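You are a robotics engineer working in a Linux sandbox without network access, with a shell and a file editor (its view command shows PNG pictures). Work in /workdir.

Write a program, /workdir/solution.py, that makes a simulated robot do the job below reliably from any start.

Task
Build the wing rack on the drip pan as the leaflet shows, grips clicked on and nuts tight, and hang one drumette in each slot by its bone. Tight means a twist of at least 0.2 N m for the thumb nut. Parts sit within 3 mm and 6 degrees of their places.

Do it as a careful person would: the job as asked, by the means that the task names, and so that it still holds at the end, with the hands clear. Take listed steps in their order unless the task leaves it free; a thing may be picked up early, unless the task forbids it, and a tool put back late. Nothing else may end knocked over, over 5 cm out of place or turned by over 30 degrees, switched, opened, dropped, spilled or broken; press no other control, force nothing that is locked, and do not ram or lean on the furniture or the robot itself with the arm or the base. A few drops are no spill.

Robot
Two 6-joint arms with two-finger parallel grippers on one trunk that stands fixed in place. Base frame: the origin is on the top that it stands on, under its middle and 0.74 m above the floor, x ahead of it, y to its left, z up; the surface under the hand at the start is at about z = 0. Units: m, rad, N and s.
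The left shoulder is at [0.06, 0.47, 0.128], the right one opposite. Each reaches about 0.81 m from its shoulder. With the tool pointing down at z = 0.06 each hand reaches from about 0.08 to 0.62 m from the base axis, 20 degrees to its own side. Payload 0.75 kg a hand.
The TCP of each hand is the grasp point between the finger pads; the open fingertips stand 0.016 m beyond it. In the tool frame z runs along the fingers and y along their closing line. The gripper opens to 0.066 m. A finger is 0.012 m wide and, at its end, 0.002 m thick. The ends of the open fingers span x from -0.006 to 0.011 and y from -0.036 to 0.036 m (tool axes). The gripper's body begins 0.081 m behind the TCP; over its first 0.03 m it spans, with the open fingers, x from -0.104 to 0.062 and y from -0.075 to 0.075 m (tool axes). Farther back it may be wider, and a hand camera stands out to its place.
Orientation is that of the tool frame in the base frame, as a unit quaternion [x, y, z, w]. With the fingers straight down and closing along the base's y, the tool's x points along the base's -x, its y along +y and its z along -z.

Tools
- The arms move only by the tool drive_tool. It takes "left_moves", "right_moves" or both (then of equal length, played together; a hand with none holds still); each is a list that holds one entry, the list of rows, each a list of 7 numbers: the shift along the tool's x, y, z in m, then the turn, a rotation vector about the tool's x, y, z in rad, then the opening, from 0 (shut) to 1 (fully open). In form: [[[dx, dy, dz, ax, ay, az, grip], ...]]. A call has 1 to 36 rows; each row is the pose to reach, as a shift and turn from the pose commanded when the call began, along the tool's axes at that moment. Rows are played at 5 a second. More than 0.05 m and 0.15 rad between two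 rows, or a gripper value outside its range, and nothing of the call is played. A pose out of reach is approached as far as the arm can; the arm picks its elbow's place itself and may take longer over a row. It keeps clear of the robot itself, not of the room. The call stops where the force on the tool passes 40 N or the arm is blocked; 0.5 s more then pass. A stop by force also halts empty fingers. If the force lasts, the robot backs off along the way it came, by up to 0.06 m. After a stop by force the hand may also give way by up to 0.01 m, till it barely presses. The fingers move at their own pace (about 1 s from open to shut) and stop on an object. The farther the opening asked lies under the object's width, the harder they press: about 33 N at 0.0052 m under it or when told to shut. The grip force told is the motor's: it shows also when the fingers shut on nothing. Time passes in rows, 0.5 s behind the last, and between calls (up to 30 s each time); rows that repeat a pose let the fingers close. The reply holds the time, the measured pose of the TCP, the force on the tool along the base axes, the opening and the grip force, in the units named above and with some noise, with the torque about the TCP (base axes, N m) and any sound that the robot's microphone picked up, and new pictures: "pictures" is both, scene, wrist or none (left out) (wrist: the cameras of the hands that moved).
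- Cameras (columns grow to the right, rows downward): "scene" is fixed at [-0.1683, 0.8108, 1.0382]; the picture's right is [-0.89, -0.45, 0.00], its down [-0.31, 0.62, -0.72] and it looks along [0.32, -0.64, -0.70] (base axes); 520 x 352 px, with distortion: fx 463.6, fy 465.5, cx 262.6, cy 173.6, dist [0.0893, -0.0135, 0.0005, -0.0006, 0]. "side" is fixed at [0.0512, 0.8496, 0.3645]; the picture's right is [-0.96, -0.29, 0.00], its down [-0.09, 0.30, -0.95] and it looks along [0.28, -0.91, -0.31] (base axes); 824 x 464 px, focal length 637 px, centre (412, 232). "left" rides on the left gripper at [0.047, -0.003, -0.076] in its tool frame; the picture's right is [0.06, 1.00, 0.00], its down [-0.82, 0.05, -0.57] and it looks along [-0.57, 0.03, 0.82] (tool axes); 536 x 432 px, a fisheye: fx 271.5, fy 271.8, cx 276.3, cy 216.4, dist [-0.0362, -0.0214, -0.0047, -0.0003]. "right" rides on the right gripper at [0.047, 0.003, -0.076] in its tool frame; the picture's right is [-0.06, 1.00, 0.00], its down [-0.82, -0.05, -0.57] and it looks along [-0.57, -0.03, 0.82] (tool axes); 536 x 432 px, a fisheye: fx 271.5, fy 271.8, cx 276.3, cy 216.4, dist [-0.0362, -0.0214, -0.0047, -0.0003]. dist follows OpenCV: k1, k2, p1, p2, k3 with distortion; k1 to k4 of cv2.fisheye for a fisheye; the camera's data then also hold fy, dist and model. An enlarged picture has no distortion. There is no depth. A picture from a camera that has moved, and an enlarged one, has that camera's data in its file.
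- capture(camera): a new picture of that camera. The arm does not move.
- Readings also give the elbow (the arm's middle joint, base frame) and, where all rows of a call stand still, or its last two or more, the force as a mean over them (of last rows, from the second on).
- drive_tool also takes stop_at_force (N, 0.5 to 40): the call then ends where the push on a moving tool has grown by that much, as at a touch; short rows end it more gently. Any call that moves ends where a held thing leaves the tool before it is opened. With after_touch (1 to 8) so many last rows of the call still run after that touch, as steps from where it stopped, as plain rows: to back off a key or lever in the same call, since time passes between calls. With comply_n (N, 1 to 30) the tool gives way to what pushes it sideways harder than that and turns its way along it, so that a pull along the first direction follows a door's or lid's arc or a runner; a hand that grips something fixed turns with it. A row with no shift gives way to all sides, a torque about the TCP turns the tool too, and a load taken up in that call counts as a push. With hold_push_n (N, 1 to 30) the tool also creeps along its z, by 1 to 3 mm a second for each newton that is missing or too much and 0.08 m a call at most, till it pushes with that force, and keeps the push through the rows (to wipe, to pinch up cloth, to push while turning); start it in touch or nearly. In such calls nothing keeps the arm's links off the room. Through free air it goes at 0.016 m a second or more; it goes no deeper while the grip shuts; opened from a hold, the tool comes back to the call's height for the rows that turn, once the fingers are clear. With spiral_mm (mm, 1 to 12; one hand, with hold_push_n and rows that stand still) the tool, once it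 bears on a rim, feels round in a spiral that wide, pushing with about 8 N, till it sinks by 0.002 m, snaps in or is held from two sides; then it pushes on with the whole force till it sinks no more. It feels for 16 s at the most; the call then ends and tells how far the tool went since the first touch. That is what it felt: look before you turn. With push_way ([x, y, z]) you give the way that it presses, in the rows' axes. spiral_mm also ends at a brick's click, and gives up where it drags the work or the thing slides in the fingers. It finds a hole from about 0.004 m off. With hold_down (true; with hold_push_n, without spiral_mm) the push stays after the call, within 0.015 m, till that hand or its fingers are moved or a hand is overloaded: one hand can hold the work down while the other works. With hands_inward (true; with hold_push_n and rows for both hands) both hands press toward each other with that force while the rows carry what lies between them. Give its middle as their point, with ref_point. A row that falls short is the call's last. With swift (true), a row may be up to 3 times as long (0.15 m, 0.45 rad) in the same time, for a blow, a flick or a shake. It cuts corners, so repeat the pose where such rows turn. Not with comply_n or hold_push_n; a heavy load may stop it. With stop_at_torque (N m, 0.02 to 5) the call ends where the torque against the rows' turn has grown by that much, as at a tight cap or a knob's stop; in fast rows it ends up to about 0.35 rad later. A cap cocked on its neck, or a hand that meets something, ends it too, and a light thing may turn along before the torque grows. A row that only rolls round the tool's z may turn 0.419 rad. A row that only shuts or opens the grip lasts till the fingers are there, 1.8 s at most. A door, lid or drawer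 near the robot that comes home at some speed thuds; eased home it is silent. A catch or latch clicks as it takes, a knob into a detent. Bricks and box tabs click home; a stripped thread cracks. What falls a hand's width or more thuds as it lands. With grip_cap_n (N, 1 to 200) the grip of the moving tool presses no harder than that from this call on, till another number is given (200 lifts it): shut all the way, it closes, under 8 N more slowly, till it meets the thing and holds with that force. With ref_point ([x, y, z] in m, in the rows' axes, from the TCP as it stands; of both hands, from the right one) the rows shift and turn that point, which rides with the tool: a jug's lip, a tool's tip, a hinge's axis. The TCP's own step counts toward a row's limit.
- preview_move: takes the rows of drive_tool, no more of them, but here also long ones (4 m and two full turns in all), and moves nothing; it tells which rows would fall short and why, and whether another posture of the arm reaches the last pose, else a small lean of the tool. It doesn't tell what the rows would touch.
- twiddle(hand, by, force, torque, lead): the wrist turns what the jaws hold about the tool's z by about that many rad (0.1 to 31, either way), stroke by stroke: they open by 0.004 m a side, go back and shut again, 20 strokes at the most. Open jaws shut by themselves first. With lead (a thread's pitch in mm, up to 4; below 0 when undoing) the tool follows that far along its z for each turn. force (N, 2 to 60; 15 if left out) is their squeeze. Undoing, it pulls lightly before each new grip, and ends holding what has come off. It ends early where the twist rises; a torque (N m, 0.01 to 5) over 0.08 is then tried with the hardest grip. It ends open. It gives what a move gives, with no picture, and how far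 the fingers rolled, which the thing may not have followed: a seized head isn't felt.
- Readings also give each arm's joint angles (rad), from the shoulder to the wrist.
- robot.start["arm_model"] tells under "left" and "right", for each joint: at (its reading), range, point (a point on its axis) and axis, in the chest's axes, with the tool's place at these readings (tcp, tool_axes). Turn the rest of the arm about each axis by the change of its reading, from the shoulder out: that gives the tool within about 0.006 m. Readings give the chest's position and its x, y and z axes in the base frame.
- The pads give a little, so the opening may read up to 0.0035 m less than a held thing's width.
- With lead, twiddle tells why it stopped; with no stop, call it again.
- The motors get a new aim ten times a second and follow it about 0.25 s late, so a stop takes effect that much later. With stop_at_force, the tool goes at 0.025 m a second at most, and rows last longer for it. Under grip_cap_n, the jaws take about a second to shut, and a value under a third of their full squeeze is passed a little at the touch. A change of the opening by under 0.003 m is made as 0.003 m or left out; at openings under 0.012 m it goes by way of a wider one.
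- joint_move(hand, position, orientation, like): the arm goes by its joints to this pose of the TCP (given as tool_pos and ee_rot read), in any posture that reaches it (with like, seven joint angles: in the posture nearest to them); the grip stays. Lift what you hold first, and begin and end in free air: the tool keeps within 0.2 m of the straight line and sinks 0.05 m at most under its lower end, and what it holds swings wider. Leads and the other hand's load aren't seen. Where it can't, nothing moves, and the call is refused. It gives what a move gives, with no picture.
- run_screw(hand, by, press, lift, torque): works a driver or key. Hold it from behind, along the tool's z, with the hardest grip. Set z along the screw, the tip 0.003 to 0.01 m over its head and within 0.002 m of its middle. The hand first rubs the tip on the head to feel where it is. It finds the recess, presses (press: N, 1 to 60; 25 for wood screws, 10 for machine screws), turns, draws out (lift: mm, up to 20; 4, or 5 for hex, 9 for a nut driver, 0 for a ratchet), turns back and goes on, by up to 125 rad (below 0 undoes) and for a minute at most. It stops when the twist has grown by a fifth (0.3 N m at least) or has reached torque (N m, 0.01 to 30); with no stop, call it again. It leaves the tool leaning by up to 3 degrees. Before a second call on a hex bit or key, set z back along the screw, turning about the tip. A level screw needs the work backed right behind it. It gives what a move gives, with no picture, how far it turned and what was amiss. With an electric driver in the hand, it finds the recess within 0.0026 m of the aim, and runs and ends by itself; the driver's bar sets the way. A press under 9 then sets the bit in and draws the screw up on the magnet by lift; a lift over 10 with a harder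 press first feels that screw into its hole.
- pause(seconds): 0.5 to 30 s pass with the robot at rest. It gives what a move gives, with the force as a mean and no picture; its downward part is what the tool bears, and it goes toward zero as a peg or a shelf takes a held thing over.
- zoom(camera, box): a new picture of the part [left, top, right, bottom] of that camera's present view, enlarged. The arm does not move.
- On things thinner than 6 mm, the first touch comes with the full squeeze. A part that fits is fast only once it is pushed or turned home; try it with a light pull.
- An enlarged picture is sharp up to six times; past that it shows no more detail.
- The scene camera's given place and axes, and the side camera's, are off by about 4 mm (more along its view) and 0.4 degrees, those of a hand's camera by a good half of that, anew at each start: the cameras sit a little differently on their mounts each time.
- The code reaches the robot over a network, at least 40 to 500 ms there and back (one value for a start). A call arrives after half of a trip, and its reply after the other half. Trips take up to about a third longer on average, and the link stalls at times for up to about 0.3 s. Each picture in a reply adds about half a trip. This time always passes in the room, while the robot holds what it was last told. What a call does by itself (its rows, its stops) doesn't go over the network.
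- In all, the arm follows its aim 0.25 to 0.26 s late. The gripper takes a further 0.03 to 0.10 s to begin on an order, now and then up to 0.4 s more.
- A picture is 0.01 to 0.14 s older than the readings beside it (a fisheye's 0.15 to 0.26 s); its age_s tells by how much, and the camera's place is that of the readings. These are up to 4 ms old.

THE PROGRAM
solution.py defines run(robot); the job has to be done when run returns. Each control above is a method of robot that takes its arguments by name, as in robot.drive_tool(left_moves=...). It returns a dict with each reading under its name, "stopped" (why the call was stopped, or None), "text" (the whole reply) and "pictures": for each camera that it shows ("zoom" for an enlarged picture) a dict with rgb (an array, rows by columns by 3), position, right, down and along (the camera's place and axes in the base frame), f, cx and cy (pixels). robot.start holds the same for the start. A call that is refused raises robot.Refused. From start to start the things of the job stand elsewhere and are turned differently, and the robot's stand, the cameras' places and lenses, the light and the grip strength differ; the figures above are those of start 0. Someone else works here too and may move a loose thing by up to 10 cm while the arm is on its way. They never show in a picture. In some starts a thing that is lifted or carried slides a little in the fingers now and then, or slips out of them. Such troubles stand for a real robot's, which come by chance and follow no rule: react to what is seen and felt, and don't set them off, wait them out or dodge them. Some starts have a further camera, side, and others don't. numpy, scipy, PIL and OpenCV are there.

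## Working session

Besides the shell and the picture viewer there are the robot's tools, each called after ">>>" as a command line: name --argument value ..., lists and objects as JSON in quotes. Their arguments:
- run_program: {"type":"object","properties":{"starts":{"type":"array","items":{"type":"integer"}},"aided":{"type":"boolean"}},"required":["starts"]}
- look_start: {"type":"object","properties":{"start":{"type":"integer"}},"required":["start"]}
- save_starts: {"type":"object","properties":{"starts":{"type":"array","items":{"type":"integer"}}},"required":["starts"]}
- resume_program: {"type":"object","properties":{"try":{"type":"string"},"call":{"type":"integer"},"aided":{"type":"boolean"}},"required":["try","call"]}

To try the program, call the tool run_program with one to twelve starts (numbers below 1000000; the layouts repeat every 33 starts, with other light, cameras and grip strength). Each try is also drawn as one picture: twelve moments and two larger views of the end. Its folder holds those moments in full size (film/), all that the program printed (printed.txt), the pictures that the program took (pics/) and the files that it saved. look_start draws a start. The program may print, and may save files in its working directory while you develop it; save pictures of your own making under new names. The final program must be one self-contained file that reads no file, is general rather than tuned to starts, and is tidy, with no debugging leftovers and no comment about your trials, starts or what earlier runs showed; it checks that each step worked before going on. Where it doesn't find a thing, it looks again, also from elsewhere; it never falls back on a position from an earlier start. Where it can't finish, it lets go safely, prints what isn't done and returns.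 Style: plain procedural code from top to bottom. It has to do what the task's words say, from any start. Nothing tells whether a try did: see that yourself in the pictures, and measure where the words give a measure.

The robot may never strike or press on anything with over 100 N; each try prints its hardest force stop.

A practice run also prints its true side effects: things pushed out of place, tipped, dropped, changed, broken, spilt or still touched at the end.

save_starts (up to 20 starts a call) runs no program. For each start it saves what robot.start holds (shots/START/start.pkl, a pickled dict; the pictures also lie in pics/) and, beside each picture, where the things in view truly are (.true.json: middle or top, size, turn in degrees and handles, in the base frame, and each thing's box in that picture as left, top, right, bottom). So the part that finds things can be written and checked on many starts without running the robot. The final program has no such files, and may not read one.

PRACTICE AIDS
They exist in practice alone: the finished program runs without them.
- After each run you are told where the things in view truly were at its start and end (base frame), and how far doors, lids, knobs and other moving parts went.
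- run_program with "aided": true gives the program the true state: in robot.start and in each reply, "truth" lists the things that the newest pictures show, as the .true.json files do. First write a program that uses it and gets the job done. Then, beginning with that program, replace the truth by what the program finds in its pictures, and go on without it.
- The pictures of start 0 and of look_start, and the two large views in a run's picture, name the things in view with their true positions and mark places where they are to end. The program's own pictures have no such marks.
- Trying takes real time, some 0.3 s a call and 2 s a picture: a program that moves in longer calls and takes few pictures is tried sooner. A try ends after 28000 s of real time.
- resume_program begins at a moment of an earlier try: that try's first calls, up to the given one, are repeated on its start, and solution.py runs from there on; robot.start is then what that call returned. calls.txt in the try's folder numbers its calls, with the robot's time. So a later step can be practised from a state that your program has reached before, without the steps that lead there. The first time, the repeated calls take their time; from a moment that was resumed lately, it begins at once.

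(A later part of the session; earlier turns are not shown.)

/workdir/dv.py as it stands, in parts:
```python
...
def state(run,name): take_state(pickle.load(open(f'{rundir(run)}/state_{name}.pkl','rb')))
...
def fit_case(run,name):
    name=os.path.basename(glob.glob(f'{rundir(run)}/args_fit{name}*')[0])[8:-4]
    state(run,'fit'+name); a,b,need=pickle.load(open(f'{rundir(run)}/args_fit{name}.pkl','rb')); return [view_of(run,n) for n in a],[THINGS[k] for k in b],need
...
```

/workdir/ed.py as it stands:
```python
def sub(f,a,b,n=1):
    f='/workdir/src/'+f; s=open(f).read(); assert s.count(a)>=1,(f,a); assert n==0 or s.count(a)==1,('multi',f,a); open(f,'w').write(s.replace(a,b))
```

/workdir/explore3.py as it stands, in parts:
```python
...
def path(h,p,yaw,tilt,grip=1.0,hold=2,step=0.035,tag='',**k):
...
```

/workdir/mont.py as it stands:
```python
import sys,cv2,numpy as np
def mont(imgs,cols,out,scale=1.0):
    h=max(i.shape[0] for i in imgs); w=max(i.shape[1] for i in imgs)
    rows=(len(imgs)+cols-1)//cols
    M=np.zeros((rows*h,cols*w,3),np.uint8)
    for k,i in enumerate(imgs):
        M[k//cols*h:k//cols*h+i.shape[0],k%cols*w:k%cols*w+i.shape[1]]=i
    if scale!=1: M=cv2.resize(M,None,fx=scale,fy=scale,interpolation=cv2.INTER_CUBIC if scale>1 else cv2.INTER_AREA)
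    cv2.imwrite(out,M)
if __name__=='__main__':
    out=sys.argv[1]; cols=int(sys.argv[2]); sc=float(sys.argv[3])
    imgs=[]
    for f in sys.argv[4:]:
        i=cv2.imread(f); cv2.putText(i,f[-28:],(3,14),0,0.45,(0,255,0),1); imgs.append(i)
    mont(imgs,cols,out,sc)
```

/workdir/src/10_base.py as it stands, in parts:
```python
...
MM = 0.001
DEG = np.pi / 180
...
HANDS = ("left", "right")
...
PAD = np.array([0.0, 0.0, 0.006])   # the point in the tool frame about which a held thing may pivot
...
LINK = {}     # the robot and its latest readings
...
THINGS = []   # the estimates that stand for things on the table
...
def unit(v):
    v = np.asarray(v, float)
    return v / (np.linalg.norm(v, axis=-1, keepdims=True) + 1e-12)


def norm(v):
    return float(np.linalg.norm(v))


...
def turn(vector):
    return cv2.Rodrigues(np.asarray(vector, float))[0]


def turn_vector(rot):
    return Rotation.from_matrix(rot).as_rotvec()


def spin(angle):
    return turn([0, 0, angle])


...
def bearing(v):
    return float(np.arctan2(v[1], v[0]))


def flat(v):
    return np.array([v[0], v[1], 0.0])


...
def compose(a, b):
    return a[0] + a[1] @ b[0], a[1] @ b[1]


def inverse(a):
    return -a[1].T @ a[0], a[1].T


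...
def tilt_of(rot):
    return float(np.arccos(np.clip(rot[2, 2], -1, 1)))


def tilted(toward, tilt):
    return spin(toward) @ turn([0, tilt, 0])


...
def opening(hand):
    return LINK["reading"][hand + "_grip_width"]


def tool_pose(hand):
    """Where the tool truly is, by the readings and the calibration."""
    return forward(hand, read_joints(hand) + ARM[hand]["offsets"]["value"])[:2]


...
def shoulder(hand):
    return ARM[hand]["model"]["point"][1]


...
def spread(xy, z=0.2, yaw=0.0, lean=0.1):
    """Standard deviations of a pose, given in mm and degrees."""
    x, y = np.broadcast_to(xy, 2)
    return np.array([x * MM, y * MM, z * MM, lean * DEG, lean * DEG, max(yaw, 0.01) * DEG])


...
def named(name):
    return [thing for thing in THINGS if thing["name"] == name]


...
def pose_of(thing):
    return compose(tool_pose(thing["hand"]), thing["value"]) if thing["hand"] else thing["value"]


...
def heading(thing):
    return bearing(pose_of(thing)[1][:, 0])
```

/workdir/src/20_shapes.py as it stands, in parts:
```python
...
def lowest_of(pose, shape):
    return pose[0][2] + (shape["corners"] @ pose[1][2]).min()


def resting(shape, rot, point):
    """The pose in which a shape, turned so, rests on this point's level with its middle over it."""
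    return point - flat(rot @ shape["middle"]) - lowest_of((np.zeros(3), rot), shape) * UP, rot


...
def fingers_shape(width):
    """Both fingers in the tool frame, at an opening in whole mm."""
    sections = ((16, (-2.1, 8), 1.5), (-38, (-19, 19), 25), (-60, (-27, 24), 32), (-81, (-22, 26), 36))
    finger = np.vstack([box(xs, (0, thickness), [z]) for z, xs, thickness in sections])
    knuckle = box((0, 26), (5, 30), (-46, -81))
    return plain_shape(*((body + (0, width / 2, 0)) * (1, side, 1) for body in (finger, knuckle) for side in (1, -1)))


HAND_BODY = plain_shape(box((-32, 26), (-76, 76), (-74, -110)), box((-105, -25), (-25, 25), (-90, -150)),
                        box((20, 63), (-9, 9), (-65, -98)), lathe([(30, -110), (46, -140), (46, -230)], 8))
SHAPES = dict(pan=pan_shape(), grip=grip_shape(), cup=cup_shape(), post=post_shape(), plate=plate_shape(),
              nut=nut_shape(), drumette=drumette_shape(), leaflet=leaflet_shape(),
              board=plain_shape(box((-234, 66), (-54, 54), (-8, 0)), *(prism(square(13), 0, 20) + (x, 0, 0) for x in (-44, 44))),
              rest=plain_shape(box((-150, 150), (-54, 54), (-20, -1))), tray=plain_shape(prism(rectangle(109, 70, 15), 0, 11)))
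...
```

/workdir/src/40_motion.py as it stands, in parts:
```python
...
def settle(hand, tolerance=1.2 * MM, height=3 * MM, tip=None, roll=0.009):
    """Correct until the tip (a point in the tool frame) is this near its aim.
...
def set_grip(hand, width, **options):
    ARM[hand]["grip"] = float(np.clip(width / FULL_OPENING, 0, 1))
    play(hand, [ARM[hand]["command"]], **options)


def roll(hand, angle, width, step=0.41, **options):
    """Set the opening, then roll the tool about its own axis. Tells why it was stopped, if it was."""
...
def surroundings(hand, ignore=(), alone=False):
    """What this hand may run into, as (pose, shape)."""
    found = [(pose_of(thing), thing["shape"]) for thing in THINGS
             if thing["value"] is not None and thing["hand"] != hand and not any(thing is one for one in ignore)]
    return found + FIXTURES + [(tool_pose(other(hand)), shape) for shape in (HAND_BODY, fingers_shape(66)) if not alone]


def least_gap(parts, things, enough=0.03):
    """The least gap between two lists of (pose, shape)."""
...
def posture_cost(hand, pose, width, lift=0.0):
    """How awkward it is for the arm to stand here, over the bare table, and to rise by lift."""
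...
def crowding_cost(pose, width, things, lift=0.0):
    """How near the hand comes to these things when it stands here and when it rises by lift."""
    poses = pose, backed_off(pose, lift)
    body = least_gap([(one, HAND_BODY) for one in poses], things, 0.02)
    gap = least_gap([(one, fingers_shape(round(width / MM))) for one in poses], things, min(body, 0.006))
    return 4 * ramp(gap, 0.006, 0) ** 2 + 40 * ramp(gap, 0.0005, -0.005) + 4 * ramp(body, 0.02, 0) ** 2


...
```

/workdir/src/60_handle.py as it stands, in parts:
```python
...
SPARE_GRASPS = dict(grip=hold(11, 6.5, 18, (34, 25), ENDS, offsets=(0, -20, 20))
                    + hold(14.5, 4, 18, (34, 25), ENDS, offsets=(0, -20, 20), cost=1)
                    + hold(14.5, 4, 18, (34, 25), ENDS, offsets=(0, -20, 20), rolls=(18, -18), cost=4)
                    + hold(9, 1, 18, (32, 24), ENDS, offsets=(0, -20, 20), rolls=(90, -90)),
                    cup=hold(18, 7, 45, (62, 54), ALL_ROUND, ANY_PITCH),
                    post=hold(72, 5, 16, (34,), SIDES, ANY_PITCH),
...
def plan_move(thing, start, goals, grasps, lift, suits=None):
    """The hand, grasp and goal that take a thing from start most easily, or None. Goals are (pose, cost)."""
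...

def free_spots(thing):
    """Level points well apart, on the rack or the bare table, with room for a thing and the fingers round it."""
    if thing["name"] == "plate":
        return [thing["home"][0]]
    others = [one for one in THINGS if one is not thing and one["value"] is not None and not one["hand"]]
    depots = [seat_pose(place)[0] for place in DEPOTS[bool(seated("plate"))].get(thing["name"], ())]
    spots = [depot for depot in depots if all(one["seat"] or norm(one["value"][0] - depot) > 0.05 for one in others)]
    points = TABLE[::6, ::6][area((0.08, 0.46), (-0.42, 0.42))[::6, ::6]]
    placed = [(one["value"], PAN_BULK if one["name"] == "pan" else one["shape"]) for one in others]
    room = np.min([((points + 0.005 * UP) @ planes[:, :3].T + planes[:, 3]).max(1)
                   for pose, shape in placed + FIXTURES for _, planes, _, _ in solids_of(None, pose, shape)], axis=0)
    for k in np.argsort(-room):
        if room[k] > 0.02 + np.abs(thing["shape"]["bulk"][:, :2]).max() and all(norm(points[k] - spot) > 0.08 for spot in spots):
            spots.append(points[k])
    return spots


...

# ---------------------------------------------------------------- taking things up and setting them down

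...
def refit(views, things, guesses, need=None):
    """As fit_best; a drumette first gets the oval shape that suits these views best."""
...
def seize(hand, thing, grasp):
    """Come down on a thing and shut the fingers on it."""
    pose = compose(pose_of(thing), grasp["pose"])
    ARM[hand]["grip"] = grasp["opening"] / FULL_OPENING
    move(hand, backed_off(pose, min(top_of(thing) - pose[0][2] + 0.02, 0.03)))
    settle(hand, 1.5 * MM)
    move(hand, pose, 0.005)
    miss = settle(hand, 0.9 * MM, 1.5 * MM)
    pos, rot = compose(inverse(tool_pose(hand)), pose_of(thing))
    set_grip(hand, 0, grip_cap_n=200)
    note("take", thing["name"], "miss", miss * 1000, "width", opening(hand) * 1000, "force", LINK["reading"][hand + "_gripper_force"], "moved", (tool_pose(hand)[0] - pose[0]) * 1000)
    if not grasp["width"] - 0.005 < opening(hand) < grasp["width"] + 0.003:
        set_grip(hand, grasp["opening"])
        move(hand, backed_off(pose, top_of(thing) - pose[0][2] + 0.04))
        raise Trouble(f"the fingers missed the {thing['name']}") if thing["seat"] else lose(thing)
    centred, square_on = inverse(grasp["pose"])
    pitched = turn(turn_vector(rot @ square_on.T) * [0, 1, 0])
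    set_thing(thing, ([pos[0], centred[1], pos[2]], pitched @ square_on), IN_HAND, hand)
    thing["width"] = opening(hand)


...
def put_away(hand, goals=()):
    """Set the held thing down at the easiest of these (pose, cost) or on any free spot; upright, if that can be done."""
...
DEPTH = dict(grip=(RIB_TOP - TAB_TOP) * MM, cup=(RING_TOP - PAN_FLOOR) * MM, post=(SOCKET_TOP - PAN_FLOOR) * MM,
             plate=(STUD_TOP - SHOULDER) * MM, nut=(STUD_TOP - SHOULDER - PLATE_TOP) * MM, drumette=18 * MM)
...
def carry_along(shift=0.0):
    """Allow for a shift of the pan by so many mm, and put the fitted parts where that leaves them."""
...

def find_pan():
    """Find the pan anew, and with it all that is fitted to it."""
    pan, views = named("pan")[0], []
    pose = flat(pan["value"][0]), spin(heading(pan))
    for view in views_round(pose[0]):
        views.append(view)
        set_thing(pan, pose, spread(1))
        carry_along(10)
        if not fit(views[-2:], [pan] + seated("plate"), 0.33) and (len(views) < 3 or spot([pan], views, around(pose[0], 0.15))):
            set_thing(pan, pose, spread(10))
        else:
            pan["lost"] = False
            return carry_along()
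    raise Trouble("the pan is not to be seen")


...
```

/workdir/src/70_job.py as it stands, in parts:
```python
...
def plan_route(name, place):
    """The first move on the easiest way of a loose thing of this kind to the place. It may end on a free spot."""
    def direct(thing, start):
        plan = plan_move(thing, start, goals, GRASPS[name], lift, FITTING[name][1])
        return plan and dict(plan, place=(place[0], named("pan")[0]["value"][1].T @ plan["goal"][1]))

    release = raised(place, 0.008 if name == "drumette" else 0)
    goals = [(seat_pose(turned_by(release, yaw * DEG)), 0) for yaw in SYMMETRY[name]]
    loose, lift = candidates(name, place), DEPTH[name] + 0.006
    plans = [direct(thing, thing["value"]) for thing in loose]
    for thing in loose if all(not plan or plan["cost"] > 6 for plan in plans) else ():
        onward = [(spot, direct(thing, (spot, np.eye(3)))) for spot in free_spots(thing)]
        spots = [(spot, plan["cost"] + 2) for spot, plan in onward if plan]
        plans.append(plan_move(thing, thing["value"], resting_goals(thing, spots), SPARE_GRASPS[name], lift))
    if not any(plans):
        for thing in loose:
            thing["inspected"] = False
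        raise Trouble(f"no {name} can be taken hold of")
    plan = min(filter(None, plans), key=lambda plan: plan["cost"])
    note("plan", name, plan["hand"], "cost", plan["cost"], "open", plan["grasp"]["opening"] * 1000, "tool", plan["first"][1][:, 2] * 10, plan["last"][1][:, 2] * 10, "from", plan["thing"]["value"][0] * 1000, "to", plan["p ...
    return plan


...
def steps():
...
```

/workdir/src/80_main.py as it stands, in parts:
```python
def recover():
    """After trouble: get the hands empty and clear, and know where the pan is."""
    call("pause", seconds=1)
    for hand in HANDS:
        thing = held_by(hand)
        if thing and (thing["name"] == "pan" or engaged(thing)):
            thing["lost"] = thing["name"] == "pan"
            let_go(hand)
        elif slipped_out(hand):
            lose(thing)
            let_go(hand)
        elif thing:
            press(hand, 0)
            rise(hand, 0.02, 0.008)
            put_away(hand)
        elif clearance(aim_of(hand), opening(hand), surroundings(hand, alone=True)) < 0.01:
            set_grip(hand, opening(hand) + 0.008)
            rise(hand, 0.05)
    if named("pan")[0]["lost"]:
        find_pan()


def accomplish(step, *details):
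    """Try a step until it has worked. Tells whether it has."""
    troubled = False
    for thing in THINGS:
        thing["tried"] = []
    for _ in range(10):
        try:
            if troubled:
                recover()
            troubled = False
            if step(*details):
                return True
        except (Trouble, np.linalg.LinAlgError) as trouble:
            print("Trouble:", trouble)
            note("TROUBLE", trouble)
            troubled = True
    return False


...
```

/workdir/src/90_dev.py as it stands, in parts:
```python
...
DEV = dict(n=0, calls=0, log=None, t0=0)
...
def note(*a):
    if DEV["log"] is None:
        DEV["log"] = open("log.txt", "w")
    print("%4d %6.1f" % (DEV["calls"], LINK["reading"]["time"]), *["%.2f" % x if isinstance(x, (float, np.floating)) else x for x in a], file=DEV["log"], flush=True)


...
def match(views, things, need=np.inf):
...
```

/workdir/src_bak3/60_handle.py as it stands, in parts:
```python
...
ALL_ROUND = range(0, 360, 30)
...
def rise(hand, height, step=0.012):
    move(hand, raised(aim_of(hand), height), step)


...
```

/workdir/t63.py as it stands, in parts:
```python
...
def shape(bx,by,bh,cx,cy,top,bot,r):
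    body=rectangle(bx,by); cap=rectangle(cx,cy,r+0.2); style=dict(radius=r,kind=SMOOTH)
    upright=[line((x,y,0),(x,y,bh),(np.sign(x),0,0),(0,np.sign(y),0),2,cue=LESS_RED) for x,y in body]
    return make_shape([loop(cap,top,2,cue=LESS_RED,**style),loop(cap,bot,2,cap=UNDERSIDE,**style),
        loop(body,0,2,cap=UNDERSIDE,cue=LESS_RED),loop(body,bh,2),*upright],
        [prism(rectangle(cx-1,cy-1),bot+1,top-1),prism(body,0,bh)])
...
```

```bash
cd /workdir && for r in 003_start0 004_start0 005_start0; do echo $r; ls runs/$r/pics | grep png | tr '\n' ' '; echo; done; ls -d look* start* shots/0/* shots/0/pics/* 2>/dev/null | head -30
```

```text
003_start0
000_left.png 000_right.png 000_scene.png 000_side.png 001_zoom.png 002_zoom.png 003_zoom.png 004_zoom.png 005_zoom.png 006_zoom.png 007_zoom.png 008_zoom.png 009_zoom.png 010_zoom.png 011_zoom.png 
004_start0
000_left.png 000_right.png 000_scene.png 000_side.png 007_right.png 010_right.png 012_right.png 014_right.png 017_right.png 019_right.png 021_right.png 024_right.png 026_right.png 029_right.png 031_right.png 034_right.png 036_right.png 039_right.png 041_right.png 043_right.png 046_right.png 047_zoom.png 048_zoom.png 049_zoom.png 050_zoom.png 052_left.png 055_left.png 057_left.png 060_left.png 062_left.png 065_left.png 067_left.png 070_left.png 072_left.png 075_left.png 
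005_start0
000_left.png 000_right.png 000_scene.png 000_side.png 005_zoom.png 008_zoom.png 011_zoom.png 015_zoom.png 018_zoom.png 021_zoom.png 025_zoom.png 028_zoom.png 031_zoom.png 035_zoom.png 038_zoom.png 041_zoom.png 045_zoom.png 048_zoom.png 051_zoom.png 055_zoom.png 058_zoom.png 061_zoom.png 065_zoom.png 068_zoom.png 071_zoom.png 
shots/0/pics
shots/0/pics/000_left.json
shots/0/pics/000_left.png
shots/0/pics/000_left.true.json
shots/0/pics/000_right.json
shots/0/pics/000_right.png
shots/0/pics/000_right.true.json
shots/0/pics/000_scene.json
shots/0/pics/000_scene.png
shots/0/pics/000_scene.true.json
shots/0/pics/000_side.json
shots/0/pics/000_side.png
shots/0/pics/000_side.true.json
shots/0/start.pkl
start0
```

```bash
cd /workdir && python - <<'EOF'
import cv2
from mont import mont
out=[cv2.imread(f'/workdir/runs/004_start0/pics/{n:03d}_zoom.png') for n in (47,48,49,50)]
print([o.shape for o in out])
mont([cv2.resize(o,None,fx=640/max(o.shape[:2]),fy=640/max(o.shape[:2])) for o in out],2,'/workdir/v/a.png',1.0)
EOF
```

```text
[(536, 536, 3), (536, 536, 3), (536, 536, 3), (536, 536, 3)]
```

View /workdir/v/a.png

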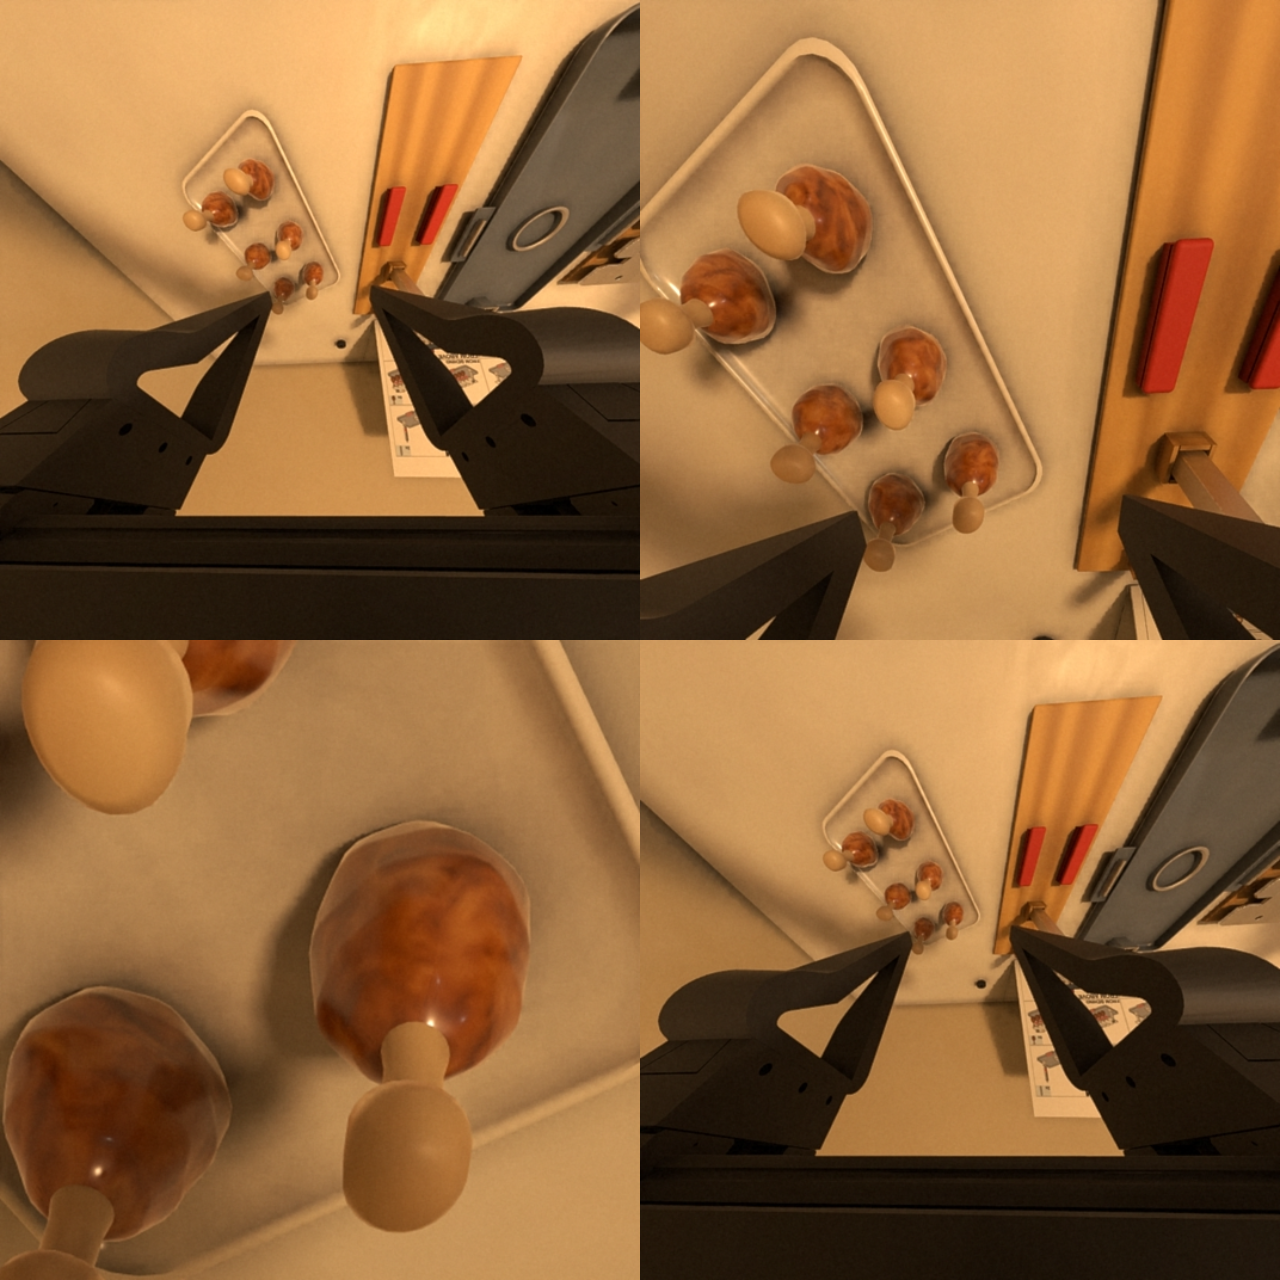

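```bash
cd /workdir && python - <<'EOF'
import cv2
from mont import mont
out=[cv2.imread(f'/workdir/runs/003_start0/pics/{n:03d}_zoom.png') for n in range(1,12)]
print([o.shape for o in out])
mont([cv2.resize(o,None,fx=400/max(o.shape[:2]),fy=400/max(o.shape[:2])) for o in out],4,'/workdir/v/a.png',1.0)
EOF
```

```text
[(464, 824, 3), (464, 824, 3), (464, 824, 3), (464, 824, 3), (464, 824, 3), (464, 824, 3), (464, 824, 3), (464, 824, 3), (464, 824, 3), (464, 824, 3), (464, 824, 3)]
```

View /workdir/v/a.png

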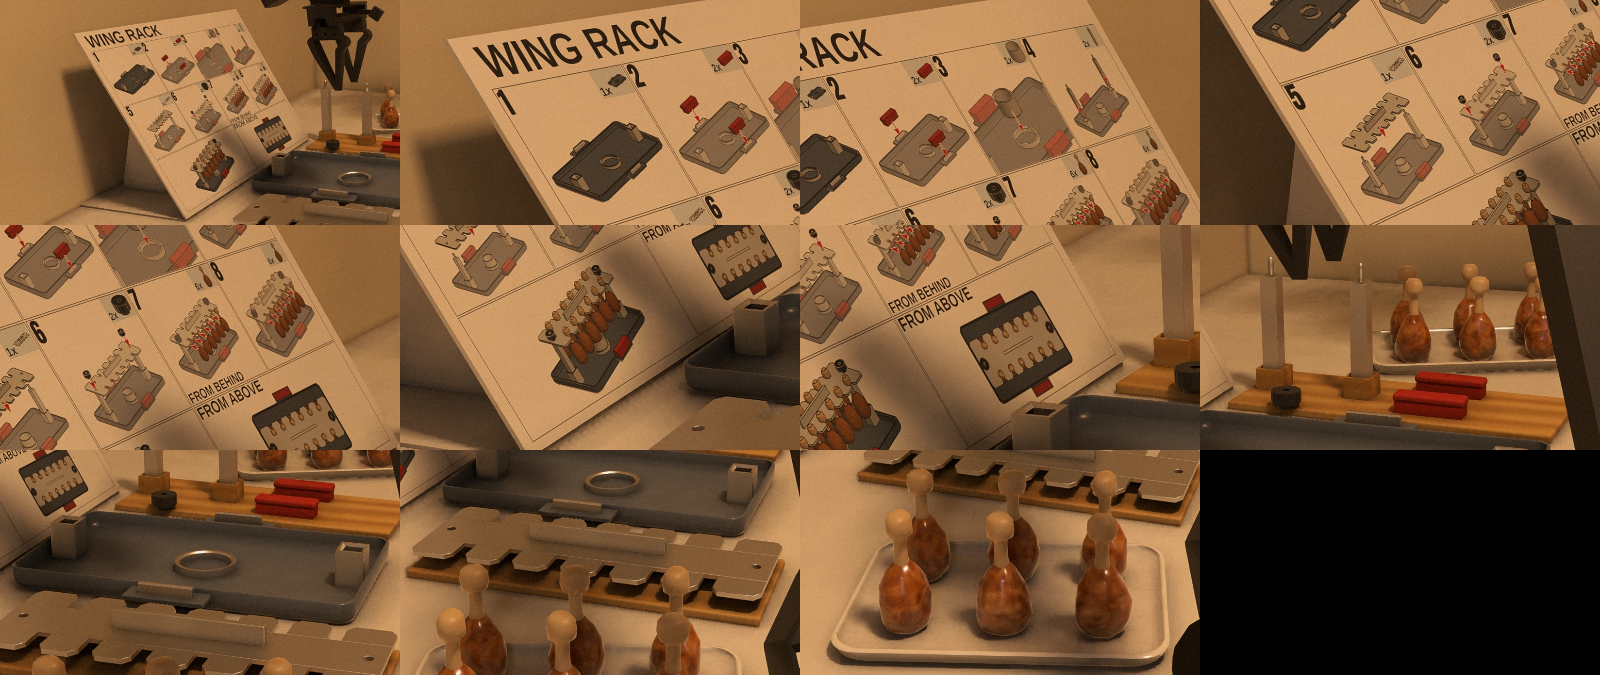

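```bash
cd /workdir && cat > sl.py <<'EOF'
import sys,glob,re
import numpy as np
for d in sorted(glob.glob(f'/workdir/runs/{sys.argv[1]}*')):
    held=None; out=[]; low={}
    for l in open(d+'/log.txt'):
        w=l.split()
        if len(w)<3: continue
        if w[2]=='take': held=w[3]
        if w[2] in ('seated','STEP','low','plan'): held=None
        if w[2]=='best' and held==w[3] and w[4]!='0': out.append(f'({held} guess{w[4]})')
        if w[2]=='fit' and w[4]==held:
            v=[np.array([float(x) for x in s.split()]) for s in re.findall(r'\[(.*?)\]',l)[:2]]
            if np.abs(v[0]).max()>3 or abs(v[1][1])>3: out.append(f'{held}@{w[0]} {v[0].round()} p{v[1][1]:.0f}')
        if w[2]=='fit' and 'REJ' not in l and int(w[0])>62: low[w[4]]=min(low.get(w[4],1),float(w[5]))
    print(d[-3:],' '.join(out).replace('. ',' ').replace('  ',' '),'| low',' '.join(f'{k[:2]}{v:.2f}' for k,v in low.items()))
EOF
python sl.py 037
```

```text
133 (drumette guess1) | low gr0.57 pa0.63 cu0.57 po0.58 pl0.47 nu0.45 dr0.38
134 (grip guess1) grip@81 [ 1 -0 -2.] p4 (post guess1) (drumette guess1) (drumette guess1) (drumette guess1) (drumette guess1) | low gr0.56 pa0.63 cu0.64 po0.48 pl0.53 nu0.41 dr0.34
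135 (post guess1) (drumette guess1) (drumette guess1) | low gr0.47 pa0.62 cu0.62 po0.56 pl0.49 nu0.46 dr0.35
136 (post guess1) (plate guess1) (nut guess1) (drumette guess1) (drumette guess1) (drumette guess1) | low gr0.48 pa0.57 cu0.54 po0.45 pl0.41 nu0.45 dr0.32
137 (post guess1) (drumette guess1) | low gr0.49 pa0.65 cu0.56 po0.49 pl0.55 nu0.47 dr0.40
139 (post guess1) (drumette guess1) (drumette guess1) (drumette guess1) | low gr0.56 pa0.60 cu0.62 po0.56 pl0.51 nu0.48 dr0.37
148 (grip guess1) (grip guess1) (post guess1) | low gr0.53 pa0.61 cu0.55 po0.51 pl0.45 nu0.45 dr0.38
149 (post guess1) | low gr0.47 pa0.63 cu0.58 po0.56 pl0.52 nu0.46 dr0.40
150 (grip guess1) (grip guess1) (post guess1) plate@326 [-1 -0 -0.] p-3 (drumette guess1) | low gr0.51 pa0.65 cu0.57 po0.54 pl0.50 nu0.48 dr0.39
156 (drumette guess1) | low gr0.53 pa0.61 cu0.57 po0.54 pl0.50 nu0.41 dr0.35
```

```bash
cd /workdir && cat > t73.py <<'EOF'
from dv import *
import re
for d in sorted(glob.glob(f'/workdir/runs/{sys.argv[1]}*')):
    L=open(d+'/log.txt').read().split('\n'); out=[]; held=None
    for k,l in enumerate(L):
        w=l.split()
        if len(w)<3: continue
        if w[2]=='take': held=w[3]
        if w[2] in ('seated','STEP','low','plan'): held=None
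        if w[2]=='best' and held==w[3] and w[4]!='0':
            name=L[k+1].split()[3]; state(os.path.basename(d),'fit'+name)
            t=[t for t in THINGS if t['hand']][0]; nom=inverse(t['plan']['grasp']['pose'])
            r=t['value'][1]@nom[1].T; dd=t['value'][0]-(PAD+r@(nom[0]-PAD))
            out.append('%s%s p%.0f'%(held[:2],(dd*1000).round().astype(int),turn_vector(r)[1]/DEG))
    print(d[-3:],' '.join(out))
EOF
python t73.py 037
```

```text
133 dr[0 1 4] p1Traceback (most recent call last):
  File "/workdir/t73.py", line 12, in <module>
    t=[t for t in THINGS if t['hand']][0]; nom=inverse(t['plan']['grasp']['pose'])
      ~~~~~~~~~~~~~~~~~~~~~~~~~~~~~~~~^^^
IndexError: list index out of range
```

```bash
cd /workdir && sed -i "s/            t=\[t for t in THINGS if t\['hand'\]\]\[0\]; nom/            if not any(t['hand'] for t in THINGS): continue\n            t=[t for t in THINGS if t['hand']][0]; nom/" t73.py && python t73.py 037
```

```text
133 dr[0 1 4] p1
134 gr[ 0 -1  0] p-2 po[ 0 -1  0] p1 dr[-1 -1 -2] p1
135 po[-3 -1 -1] p1 dr[-2 -1  1] p-1
136 po[-1 -1 -2] p0 pl[ 0  0 -1] p0 nu[-3  0 -1] p-1 dr[-2  0  1] p0
137 po[-1  0  0] p1
139 dr[-1  0  2] p1
148 gr[0 1 3] p-2 gr[2 1 4] p-7 po[-1  1 -1] p1
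149 po[-1 -1 -1] p1
150 gr[0 0 1] p-3 gr[-2  0  3] p0 po[-2  0 -1] p1
156 
```

```bash
cd /workdir && cat > t74.py <<'EOF'
# planner on fallen things
from dv import *
import io
DEV['log']=io.StringIO(); rng=np.random.default_rng(1)
S={l:d for l,s,*d in steps()}
for kind,st,place,tilts in (('drumette','left_drumette_1',S['left drumette 2'][1],(97,)),('post','drawing_the_pan_into_reach',S['post 1'][1],(90,)),('cup','grip_2',S['steam cup'][1],(90,180)),('nut','plate',S['nut 1'][0],(65,90,180)),('grip','finding_the_parts',S['grip 1'][1],(90,180))):
    if len(sys.argv)>1 and kind not in sys.argv[1:]: continue
    for tilt in tilts:
        out=[]
        for k in range(8):
            state('037_start133',st)
            loose=[t for t in named(kind) if not t['seat']]; t=loose[0]
            for o in loose[1:]: o['name']='other'
            while True:
                p=np.array([rng.uniform(.12,.45),rng.uniform(.1,.4) if kind=='drumette' else rng.uniform(-.4,-.1),0])
                rot=tilted(rng.uniform(0,6.28),tilt*DEG) if kind!='grip' else spin(rng.uniform(0,6.28))@turn([tilt*DEG,0,0])
                pose=resting(SHAPES[kind],rot,p)
                if least_gap([(pose,SHAPES[kind])],surroundings('left',[t],alone=True))>0.002: break
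            t.update(value=pose,inspected=True,shape=SHAPES[kind]); t0=time.time()
            try:
                q=plan_route(kind,place); out.append('%s%.0f(%d>%d)'%(q['hand'][0],q['cost'],np.arccos(-q['first'][1][2,2])/DEG,np.arccos(-q['last'][1][2,2])/DEG))
            except Trouble: out.append('NONE@%d,%d,%d'%(p[0]*1000,p[1]*1000,bearing(rot[:,2])/DEG))
            out[-1]+='/%.0fs'%(time.time()-t0)
        print(kind,tilt,' '.join(out),flush=True)
EOF
(python t74.py drumette grip cup > v/o1.txt 2>&1 &) ; timeout 560 python t74.py post nut; cat v/o1.txt
```

```text
post 90 NONE@183,-375,-52/2s r12(30>59)/2s NONE@438,-354,173/2s r10(30>59)/1s NONE@144,-322,-85/0s r9(30>59)/1s r14(10>80)/2s NONE@162,-333,-157/1s
nut 65 r9(45>19)/15s r10(15>59)/1s r5(25>30)/3s r5(35>29)/2s r8(15>30)/11s r5(35>30)/3s r5(35>29)/4s r11(5>50)/22s
nut 90 r21(0>70)/4s r10(0>70)/4s r7(40>30)/2s NONE@165,-104,0/8s r9(20>50)/5s r15(0>70)/7s r10(0>70)/4s NONE@348,-150,128/7s
nut 180 NONE@431,-156,-7/1s NONE@322,-324,36/1s NONE@333,-316,-104/1s NONE@191,-303,-165/1s NONE@150,-337,-3/1s NONE@359,-139,17/1s NONE@353,-307,-175/1s NONE@172,-317,151/1s
drumette 97 l10(47>50)/2s NONE@212,245,-7/2s l8(37>59)/1s l8(27>70)/1s l7(37>59)/1s l9(27>70)/2s l8(27>70)/1s NONE@154,289,136/1s
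cup 90 r13(10>50)/8s r13(35>45)/4s r7(40>35)/4s r8(20>40)/4s r12(0>59)/6s r10(10>50)/8s r12(31>54)/4s r7(50>40)/5s
cup 180 NONE@131,-343,-117/4s NONE@135,-347,69/4s NONE@317,-321,95/5s NONE@138,-284,-158/6s NONE@324,-324,143/5s NONE@208,-315,-63/5s NONE@184,-326,177/5s NONE@322,-324,36/5s
grip 90 r12(0>50)/2s r13(0>50)/2s r12(0>50)/2s r14(0>50)/2s r11(0>50)/2s r12(0>50)/2s NONE@198,-389,-172/4s r12(0>50)/2s
grip 180 NONE@276,-311,118/1s NONE@241,-324,-50/1s NONE@200,-311,-105/1s NONE@262,-316,144/1s NONE@262,-317,33/1s NONE@144,-138,-137/1s NONE@143,-213,-179/1s NONE@123,-301,-114/1s
```

```bash
cd /workdir && for d in runs/037*; do echo $(echo $d | tail -c4) $(grep -h -e "inspected" $d/log.txt | sed -e 's/lean.*//' -e 's/.*inspected//' -e 's/\.[0-9]*//g' -e 's/  */ /g' | tr '\n' ' ') "|" $(grep -h -e "plan plate" -e "plan post" $d/log.txt | sed -e 's/.*from//' -e 's/to.*//' -e 's/\.[0-9]*//g'| tr '\n' ' '); done
```

```text
133 grip [ 273 -179 8] grip [ 308 -276 9] cup [ 157 -364 1] nut [ 381 -323 1] nut [ 394 -216 9] | [ 358 -229 9] [ 447 -232 9 ] [283 162 19]
134 grip [ 338 -152 8] grip [ 326 -218 8] cup [ 190 -159 5 ] nut [ 442 -237 13] nut [ 444 -169 9 ] nut [342 38 115] | [ 487 -175 8] [ 400 -183 8] [331 213 20 ]
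135 grip [ 285 -105 8] grip [ 302 -192 8] cup [ -1 -153 1] nut [ 548 -212 0] nut [404 -98 8] | [ 361 -135 8] [ 450 -135 8] [322 254 18]
136 grip [328 -73 9 ] grip [ 285 -172 8] grip [287 8 6] cup [ 352 -469 1] nut [417 -95 8] nut [ 530 -223 0] | [ 450 -143 8] [ 362 -144 8] [361 244 20]
137 grip [ 277 -201 8] grip [ 266 -129 9 ] cup [104 34 1] nut [ 374 -119 7] nut [ 491 -204 -1] | [ 426 -151 8] [ 337 -162 7] [319 254 19]
139 grip [ 323 -112 8] grip [ 340 -164 8] cup [ 133 -151 1] nut [ 433 -272 -0] nut [496 -86 7] | [ 417 -135 7] [ 505 -135 7] [349 262 20]
148 grip [ 357 -105 8] grip [ 321 -206 0] cup [ 147 -335 1] cup [ 147 -335 1] nut [ 485 -268 0] nut [455 -94 8] | [ 412 -132 8] [ 500 -131 8] [321 261 20]
149 grip [ 295 -197 8] grip [ 326 -291 8 ] cup [ 276 -536 1] nut [ 456 -197 8] nut [ 515 -290 8] | [ 414 -235 8 ] [ 502 -234 8] [334 169 20]
150 grip [ 337 -167 9] grip [ 369 -289 7] grip [298 5 13] grip [284 0 4] cup [ 559 -342 -0] nut [ 466 -372 -1] nut [ 460 -218 7] | [ 415 -232 8] [ 503 -231 7] [340 166 19]
156 grip [ 270 -123 8] grip [ 260 -194 10] grip [102 -66 0] cup [ 594 -360 1] nut [ 425 -110 8] nut [ 462 -166 9 ] | [ 374 -122 8] [ 462 -122 8] [380 269 19]
```

```bash
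cd /workdir && cat > t75.py <<'EOF'
from dv import *
import re,io
DEV['log']=io.StringIO()
ex=[];hd=[];st=[]
for d in sorted(glob.glob('/workdir/runs/037*')):
    L=open(d+'/log.txt').read().split('\n'); ph=None; fake=[]; cases=[]
    for l in L:
        w=l.split()
        if len(w)<5: continue
        if w[2]=='plan': ph=ex
        if w[2]=='take': ph=hd
        if w[2:4]==['hang','down']: ph=st
        if w[2]=='fit' and w[4]=='drumette' and ph is not None:
            ph.append(float(w[5]))
            if ph is ex: cases.append(w[3])
    r=os.path.basename(d)
    for name in cases[:3]:
        views,things,need=fit_case(r,name); t=things[0]; v=views[0]
        for k,f in enumerate((lambda I:np.roll(I,I.shape[1]//2,1),lambda I:np.roll(I,(I.shape[0]//3,I.shape[1]//3),(0,1)))):
            views,things,need=fit_case(r,name); t=things[0]; views[0]['image']=np.ascontiguousarray(f(views[0]['image']))
            pose=t['value']; refit(views,[t],[(pose,spread(4,1.2,10,lean)) for lean in (0.4,2.5)],0.01)
            fake.append(match(views,[t])[0]['share'])
    print(d[-3:],np.array(fake))
for n,a in (('examine',ex),('held',hd),('seated',st)): print(n,len(a),np.percentile(a,[0,2,10,50,90]))
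EOF
python t75.py
```

```text
133 [0.08 0.16 0.07 0.11 0.14 0.1 ]
134 [0.09 0.19 0.13 0.12 0.1  0.11]
135 [0.12 0.1  0.09 0.07 0.15 0.09]
136 [0.21 0.07 0.02 0.08 0.05 0.07]
137 [0.3  0.11 0.05 0.13 0.13 0.12]
139 [0.1  0.14 0.2  0.09 0.09 0.13]
148 [0.22 0.08 0.16 0.08 0.07 0.14]
149 [0.08 0.13 0.11 0.09 0.25 0.11]
150 [0.11 0.12 0.13 0.11 0.11 0.13]
156 [0.12 0.12 0.16 0.11 0.08 0.12]
examine 122 [0.28 0.36 0.4  0.46 0.51]
held 240 [0.32 0.37 0.41 0.47 0.55]
seated 240 [0.37 0.4  0.42 0.49 0.61]
```

```bash
cd /workdir && cp -r src src_bak4 && cat > e1.py <<'EOF'
from ed import sub
sub('60_handle.py','''    miss = settle(hand, 0.9 * MM, 1.5 * MM)
    pos, rot = compose(inverse(tool_pose(hand)), pose_of(thing))
    set_grip(hand, 0, grip_cap_n=200)
    note("take", thing["name"], "miss", miss * 1000, "width", opening(hand) * 1000, "force", LINK["reading"][hand + "_gripper_force"], "moved", (tool_pose(hand)[0] - pose[0]) * 1000)
    if not grasp["width"] - 0.005 < opening(hand) < grasp["width"] + 0.003:
''','''    miss = settle(hand, 0.9 * MM, 1.5 * MM)
    pos, rot = compose(inverse(tool_pose(hand)), pose_of(thing))
    if norm(miss) < 0.006:
        set_grip(hand, 0, grip_cap_n=200)
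    note("take", thing["name"], "miss", miss * 1000, "width", opening(hand) * 1000, "force", LINK["reading"][hand + "_gripper_force"], "moved", (tool_pose(hand)[0] - pose[0]) * 1000)
    if not grasp["width"] - 0.005 < opening(hand) < grasp["width"] + 0.003:
''')
sub('80_main.py','''            rise(hand, 0.02, 0.008)
            put_away(hand)
''','''            rise(hand, 0.02, 0.008)
''')
sub('80_main.py','''        find_pan()
''','''        find_pan()
    for hand in filter(held_by, HANDS):
        put_away(hand)
''')
sub('80_main.py','(Trouble, np.linalg.LinAlgError)','(Trouble, ValueError)')
sub('60_handle.py','''    pose = flat(pan["value"][0]), spin(heading(pan))
    for view in views_round''','''    pose, pan["lost"] = (flat(pan["value"][0]), spin(heading(pan))), False
    for view in views_round''')
sub('60_handle.py','''            pan["lost"] = False
            return carry_along()''','''            return carry_along()''')
sub('60_handle.py','''def free_spots(thing):
    """Level points well apart, on the rack or the bare table, with room for a thing and the fingers round it."""
''','''def free_spots(thing, lying=False):
    """Level points well apart, on the rack or the bare table, with room for a thing and the fingers round it."""
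''')
sub('60_handle.py','''    for k in np.argsort(-room):
        if room[k] > 0.02 + np.abs(thing["shape"]["bulk"][:, :2]).max() and all(''','''    radius = np.abs(thing["shape"]["bulk"] - thing["shape"]["middle"])[:, :3 if lying else 2].max()
    for k in np.argsort(-room):
        if room[k] > radius + 0.02 and all(''')
sub('60_handle.py','''# ---------------------------------------------------------------- taking things up''','''def lying_goals(thing):
    """The (pose, cost) in which a thing may be laid on its side: best with its top toward an arm, to be stood up next."""
    goals = []
    for point, yaw, way in product(free_spots(thing, lying=True), ALL_ROUND, (90, -90)):
        rot = spin(yaw * DEG) @ turn([way * DEG, 0, 0])
        arm = min((shoulder(hand) - point for hand in HANDS), key=norm)
        goals.append((resting(thing["shape"], rot, point), 3 - 3 * rot[:, 2] @ unit(flat(arm)) + 20 * abs(norm(arm) - 0.42)))
    return goals


# ---------------------------------------------------------------- taking things up''')
sub('70_job.py','''    if not any(plans):
        for thing in loose:''','''    if not any(plans):
        plans = [plan_move(thing, thing["value"], lying_goals(thing), SPARE_GRASPS[name], lift)
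                 for thing in loose if tilt_of(thing["value"][1]) > 60 * DEG]
    if not any(plans):
        for thing in loose:''')
EOF
python e1.py; grep -n "^def lying_goals" -B4 src/60_handle.py; sed -n '/^SPARE_GRASPS/,/^# the yaws/p' src/60_handle.py
```

```text
86-    return [(resting(thing["shape"], spin(yaw) @ turn(np.array([*lean, 0]) * DEG), point), cost + norm(lean) / 15)
87-            for (point, cost), yaw, lean in product(spots, yaws, leans)]
88-
89-
90:def lying_goals(thing):
SPARE_GRASPS = dict(grip=hold(11, 6.5, 18, (34, 25), ENDS, offsets=(0, -20, 20))
                    + hold(14.5, 4, 18, (34, 25), ENDS, offsets=(0, -20, 20), cost=1)
                    + hold(14.5, 4, 18, (34, 25), ENDS, offsets=(0, -20, 20), rolls=(18, -18), cost=4)
                    + hold(9, 1, 18, (32, 24), ENDS, offsets=(0, -20, 20), rolls=(90, -90)),
                    cup=hold(18, 7, 45, (62, 54), ALL_ROUND, ANY_PITCH),
                    post=hold(72, 5, 16, (34,), SIDES, ANY_PITCH),
                    plate=[],
                    nut=hold(11.5, 6, 26.2, (42, 35), ALL_ROUND, ANY_PITCH) + hold(13.5, 3, 26.2, (42, 35), ALL_ROUND, cost=1),
                    drumette=hold(75.7, 4.5, 18, (38, 29), ALL_ROUND, ANY_PITCH))
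# the yaws at which each kind looks the same
```

```bash
cd /workdir && (python t74.py drumette cup > v/o1.txt 2>&1 &) ; timeout 570 python t74.py post nut; cat v/o1.txt
```

```text
post 90 NONE@183,-375,-52/2s r12(30>59)/2s NONE@438,-354,173/2s r10(30>59)/1s NONE@144,-322,-85/1s r9(30>59)/1s r14(10>80)/2s NONE@162,-333,-157/1s
nut 65 r9(45>19)/17s r10(15>59)/2s r5(25>30)/3s r5(35>29)/3s r8(15>30)/12s r5(35>30)/3s r5(35>29)/4s r11(5>50)/21s
nut 90 r21(0>70)/4s r10(0>70)/4s r7(40>30)/2s NONE@165,-104,0/11s r9(20>50)/5s r15(0>70)/7s r10(0>70)/4s r15(20>90)/9s
nut 180 NONE@431,-156,-7/1s NONE@322,-324,36/1s NONE@333,-316,-104/1s NONE@191,-303,-165/1s NONE@150,-337,-3/1s NONE@359,-139,17/1s NONE@353,-307,-175/1s NONE@172,-317,151/1s
drumette 97 l10(47>50)/2s NONE@212,245,-7/3s l8(37>59)/2s l8(27>70)/2s l7(37>59)/1s l9(27>70)/2s l8(27>70)/1s NONE@154,289,136/1s
cup 90 r13(10>50)/9s r13(35>45)/4s r7(40>35)/4s r8(20>40)/4s r12(0>59)/6s r10(10>50)/8s r12(31>54)/4s r7(50>40)/5s
cup 180 r14(50>48)/6s r14(50>48)/6s r16(40>49)/7s r15(50>48)/7s NONE@324,-324,143/8s r17(40>56)/7s r12(40>49)/6s r18(40>56)/8s
```

```bash
cd /workdir && cat > t76.py <<'EOF'
from dv import *
for kind,st,p,tw,tilt in (('post','drawing_the_pan_into_reach',(183,-375),-52,90),('post','drawing_the_pan_into_reach',(438,-354),173,90),('post','drawing_the_pan_into_reach',(144,-322),-85,90),('drumette','left_drumette_1',(212,245),-7,97),('drumette','left_drumette_1',(154,289),136,97),('nut','plate',(333,-316),0,180),('nut','plate',(165,-104),0,90)):
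    state('037_start133',st); t=[t for t in named(kind) if not t['seat']][0]
    t.update(value=resting(SHAPES[kind],tilted(tw*DEG,tilt*DEG),np.array([*p,0])*MM),shape=SHAPES[kind]); rows=[]
    for hand in HANDS:
      things=surroundings(hand,[t],alone=True)
      for g in SPARE_GRASPS[kind]:
        f=compose(t['value'],g['pose'])
        if f[1][2,2]<-0.4 and abs(f[1][2,1])<0.5:
            pc=posture_cost(hand,f,g['opening'],DEPTH[kind]+.006)
            if pc<20: rows.append((pc+g['cost']+crowding_cost(f,g['opening'],things,DEPTH[kind]+.006),pc,g['cost'],g['opening']*1000,*f[1][:,2],least_gap([(f,fingers_shape(round(g['opening']*1000)))],things)*1000,least_gap([(f,HAND_BODY)],things)*1000,lowest_of(f,fingers_shape(round(g['opening']*1000)))*1000))
    print(kind,p,len(rows),'spots',np.array(free_spots(t,True))[:,:2].round(2).tolist() if free_spots(t,True) else None); print(np.array(sorted(rows)[:2]))
EOF
python t76.py
```

```text
post (183, -375) 13 spots [[0.08, -0.22]]
[[51.04  1.44  1.6  34.   -0.11  0.14 -0.98 11.34 -6.56  2.19]
 [51.13  1.33  1.8  34.    0.    0.   -1.   11.34 -6.63  3.  ]]
post (438, -354) 13 spots [[0.08, -0.22]]
[[31.95  0.69  2.   34.    0.    0.   -1.   -2.57  2.88  3.  ]
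 [32.48  1.41  1.8  34.    0.   -0.   -1.   -2.57  2.88  3.  ]]
post (144, -322) 6 spots [[0.08, -0.22]]
[[ 3.74  1.54  2.2  34.    0.02 -0.17 -0.98 28.46 28.52  2.19]
 [ 4.34  1.94  2.4  34.    0.03 -0.34 -0.94 24.01 30.    1.56]]
drumette (212, 245) 40 spots [[0.08, -0.22], [0.14, 0.3]]
[[16.3   0.07  3.12 29.    0.05 -0.01 -1.   -0.75 28.29  5.78]
 [17.13  0.56  3.33 29.    0.05 -0.01 -1.   -0.77 30.    5.77]]
drumette (154, 289) 12 spots [[0.08, -0.22], [0.14, 0.3]]
[[ 2.53  0.13  2.4  38.   -0.16  0.16 -0.97 30.   30.    5.  ]
 [ 2.88  0.68  2.2  38.   -0.04  0.04 -1.   30.   27.83  5.77]]
nut (333, -316) 0 spots [[0.16, -0.04], [0.35, -0.04], [0.08, -0.22], [0.14, 0.3], [0.17, -0.34], [0.1, -0.31], [0.08, 0.24], [0.08, 0.15], [0.46, 0.26], [0.46, 0.05], [0.46, -0.04], [0.46, -0.13], [0.35, -0.33], [0.44, -0.33], [0.46, 0.41], [0.26, -0.33], [0.2, -0.42], [0.11, 0.08]]
[]
nut (165, -104) 62 spots [[0.16, -0.04], [0.35, -0.04], [0.08, -0.22], [0.14, 0.3], [0.17, -0.34], [0.1, -0.31], [0.08, 0.24], [0.08, 0.15], [0.46, 0.26], [0.46, 0.05], [0.46, -0.04], [0.46, -0.13], [0.35, -0.33], [0.44, -0.33], [0.46, 0.41], [0.26, -0.33], [0.2, -0.42], [0.11, 0.08]]
[[ 49.81   0.41   1.4   42.    -0.34   0.    -0.94  -2.53 -17.08   5.72]
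 [ 49.82   0.22   1.6   42.    -0.17   0.    -0.98  -2.53 -17.99   6.31]]
```

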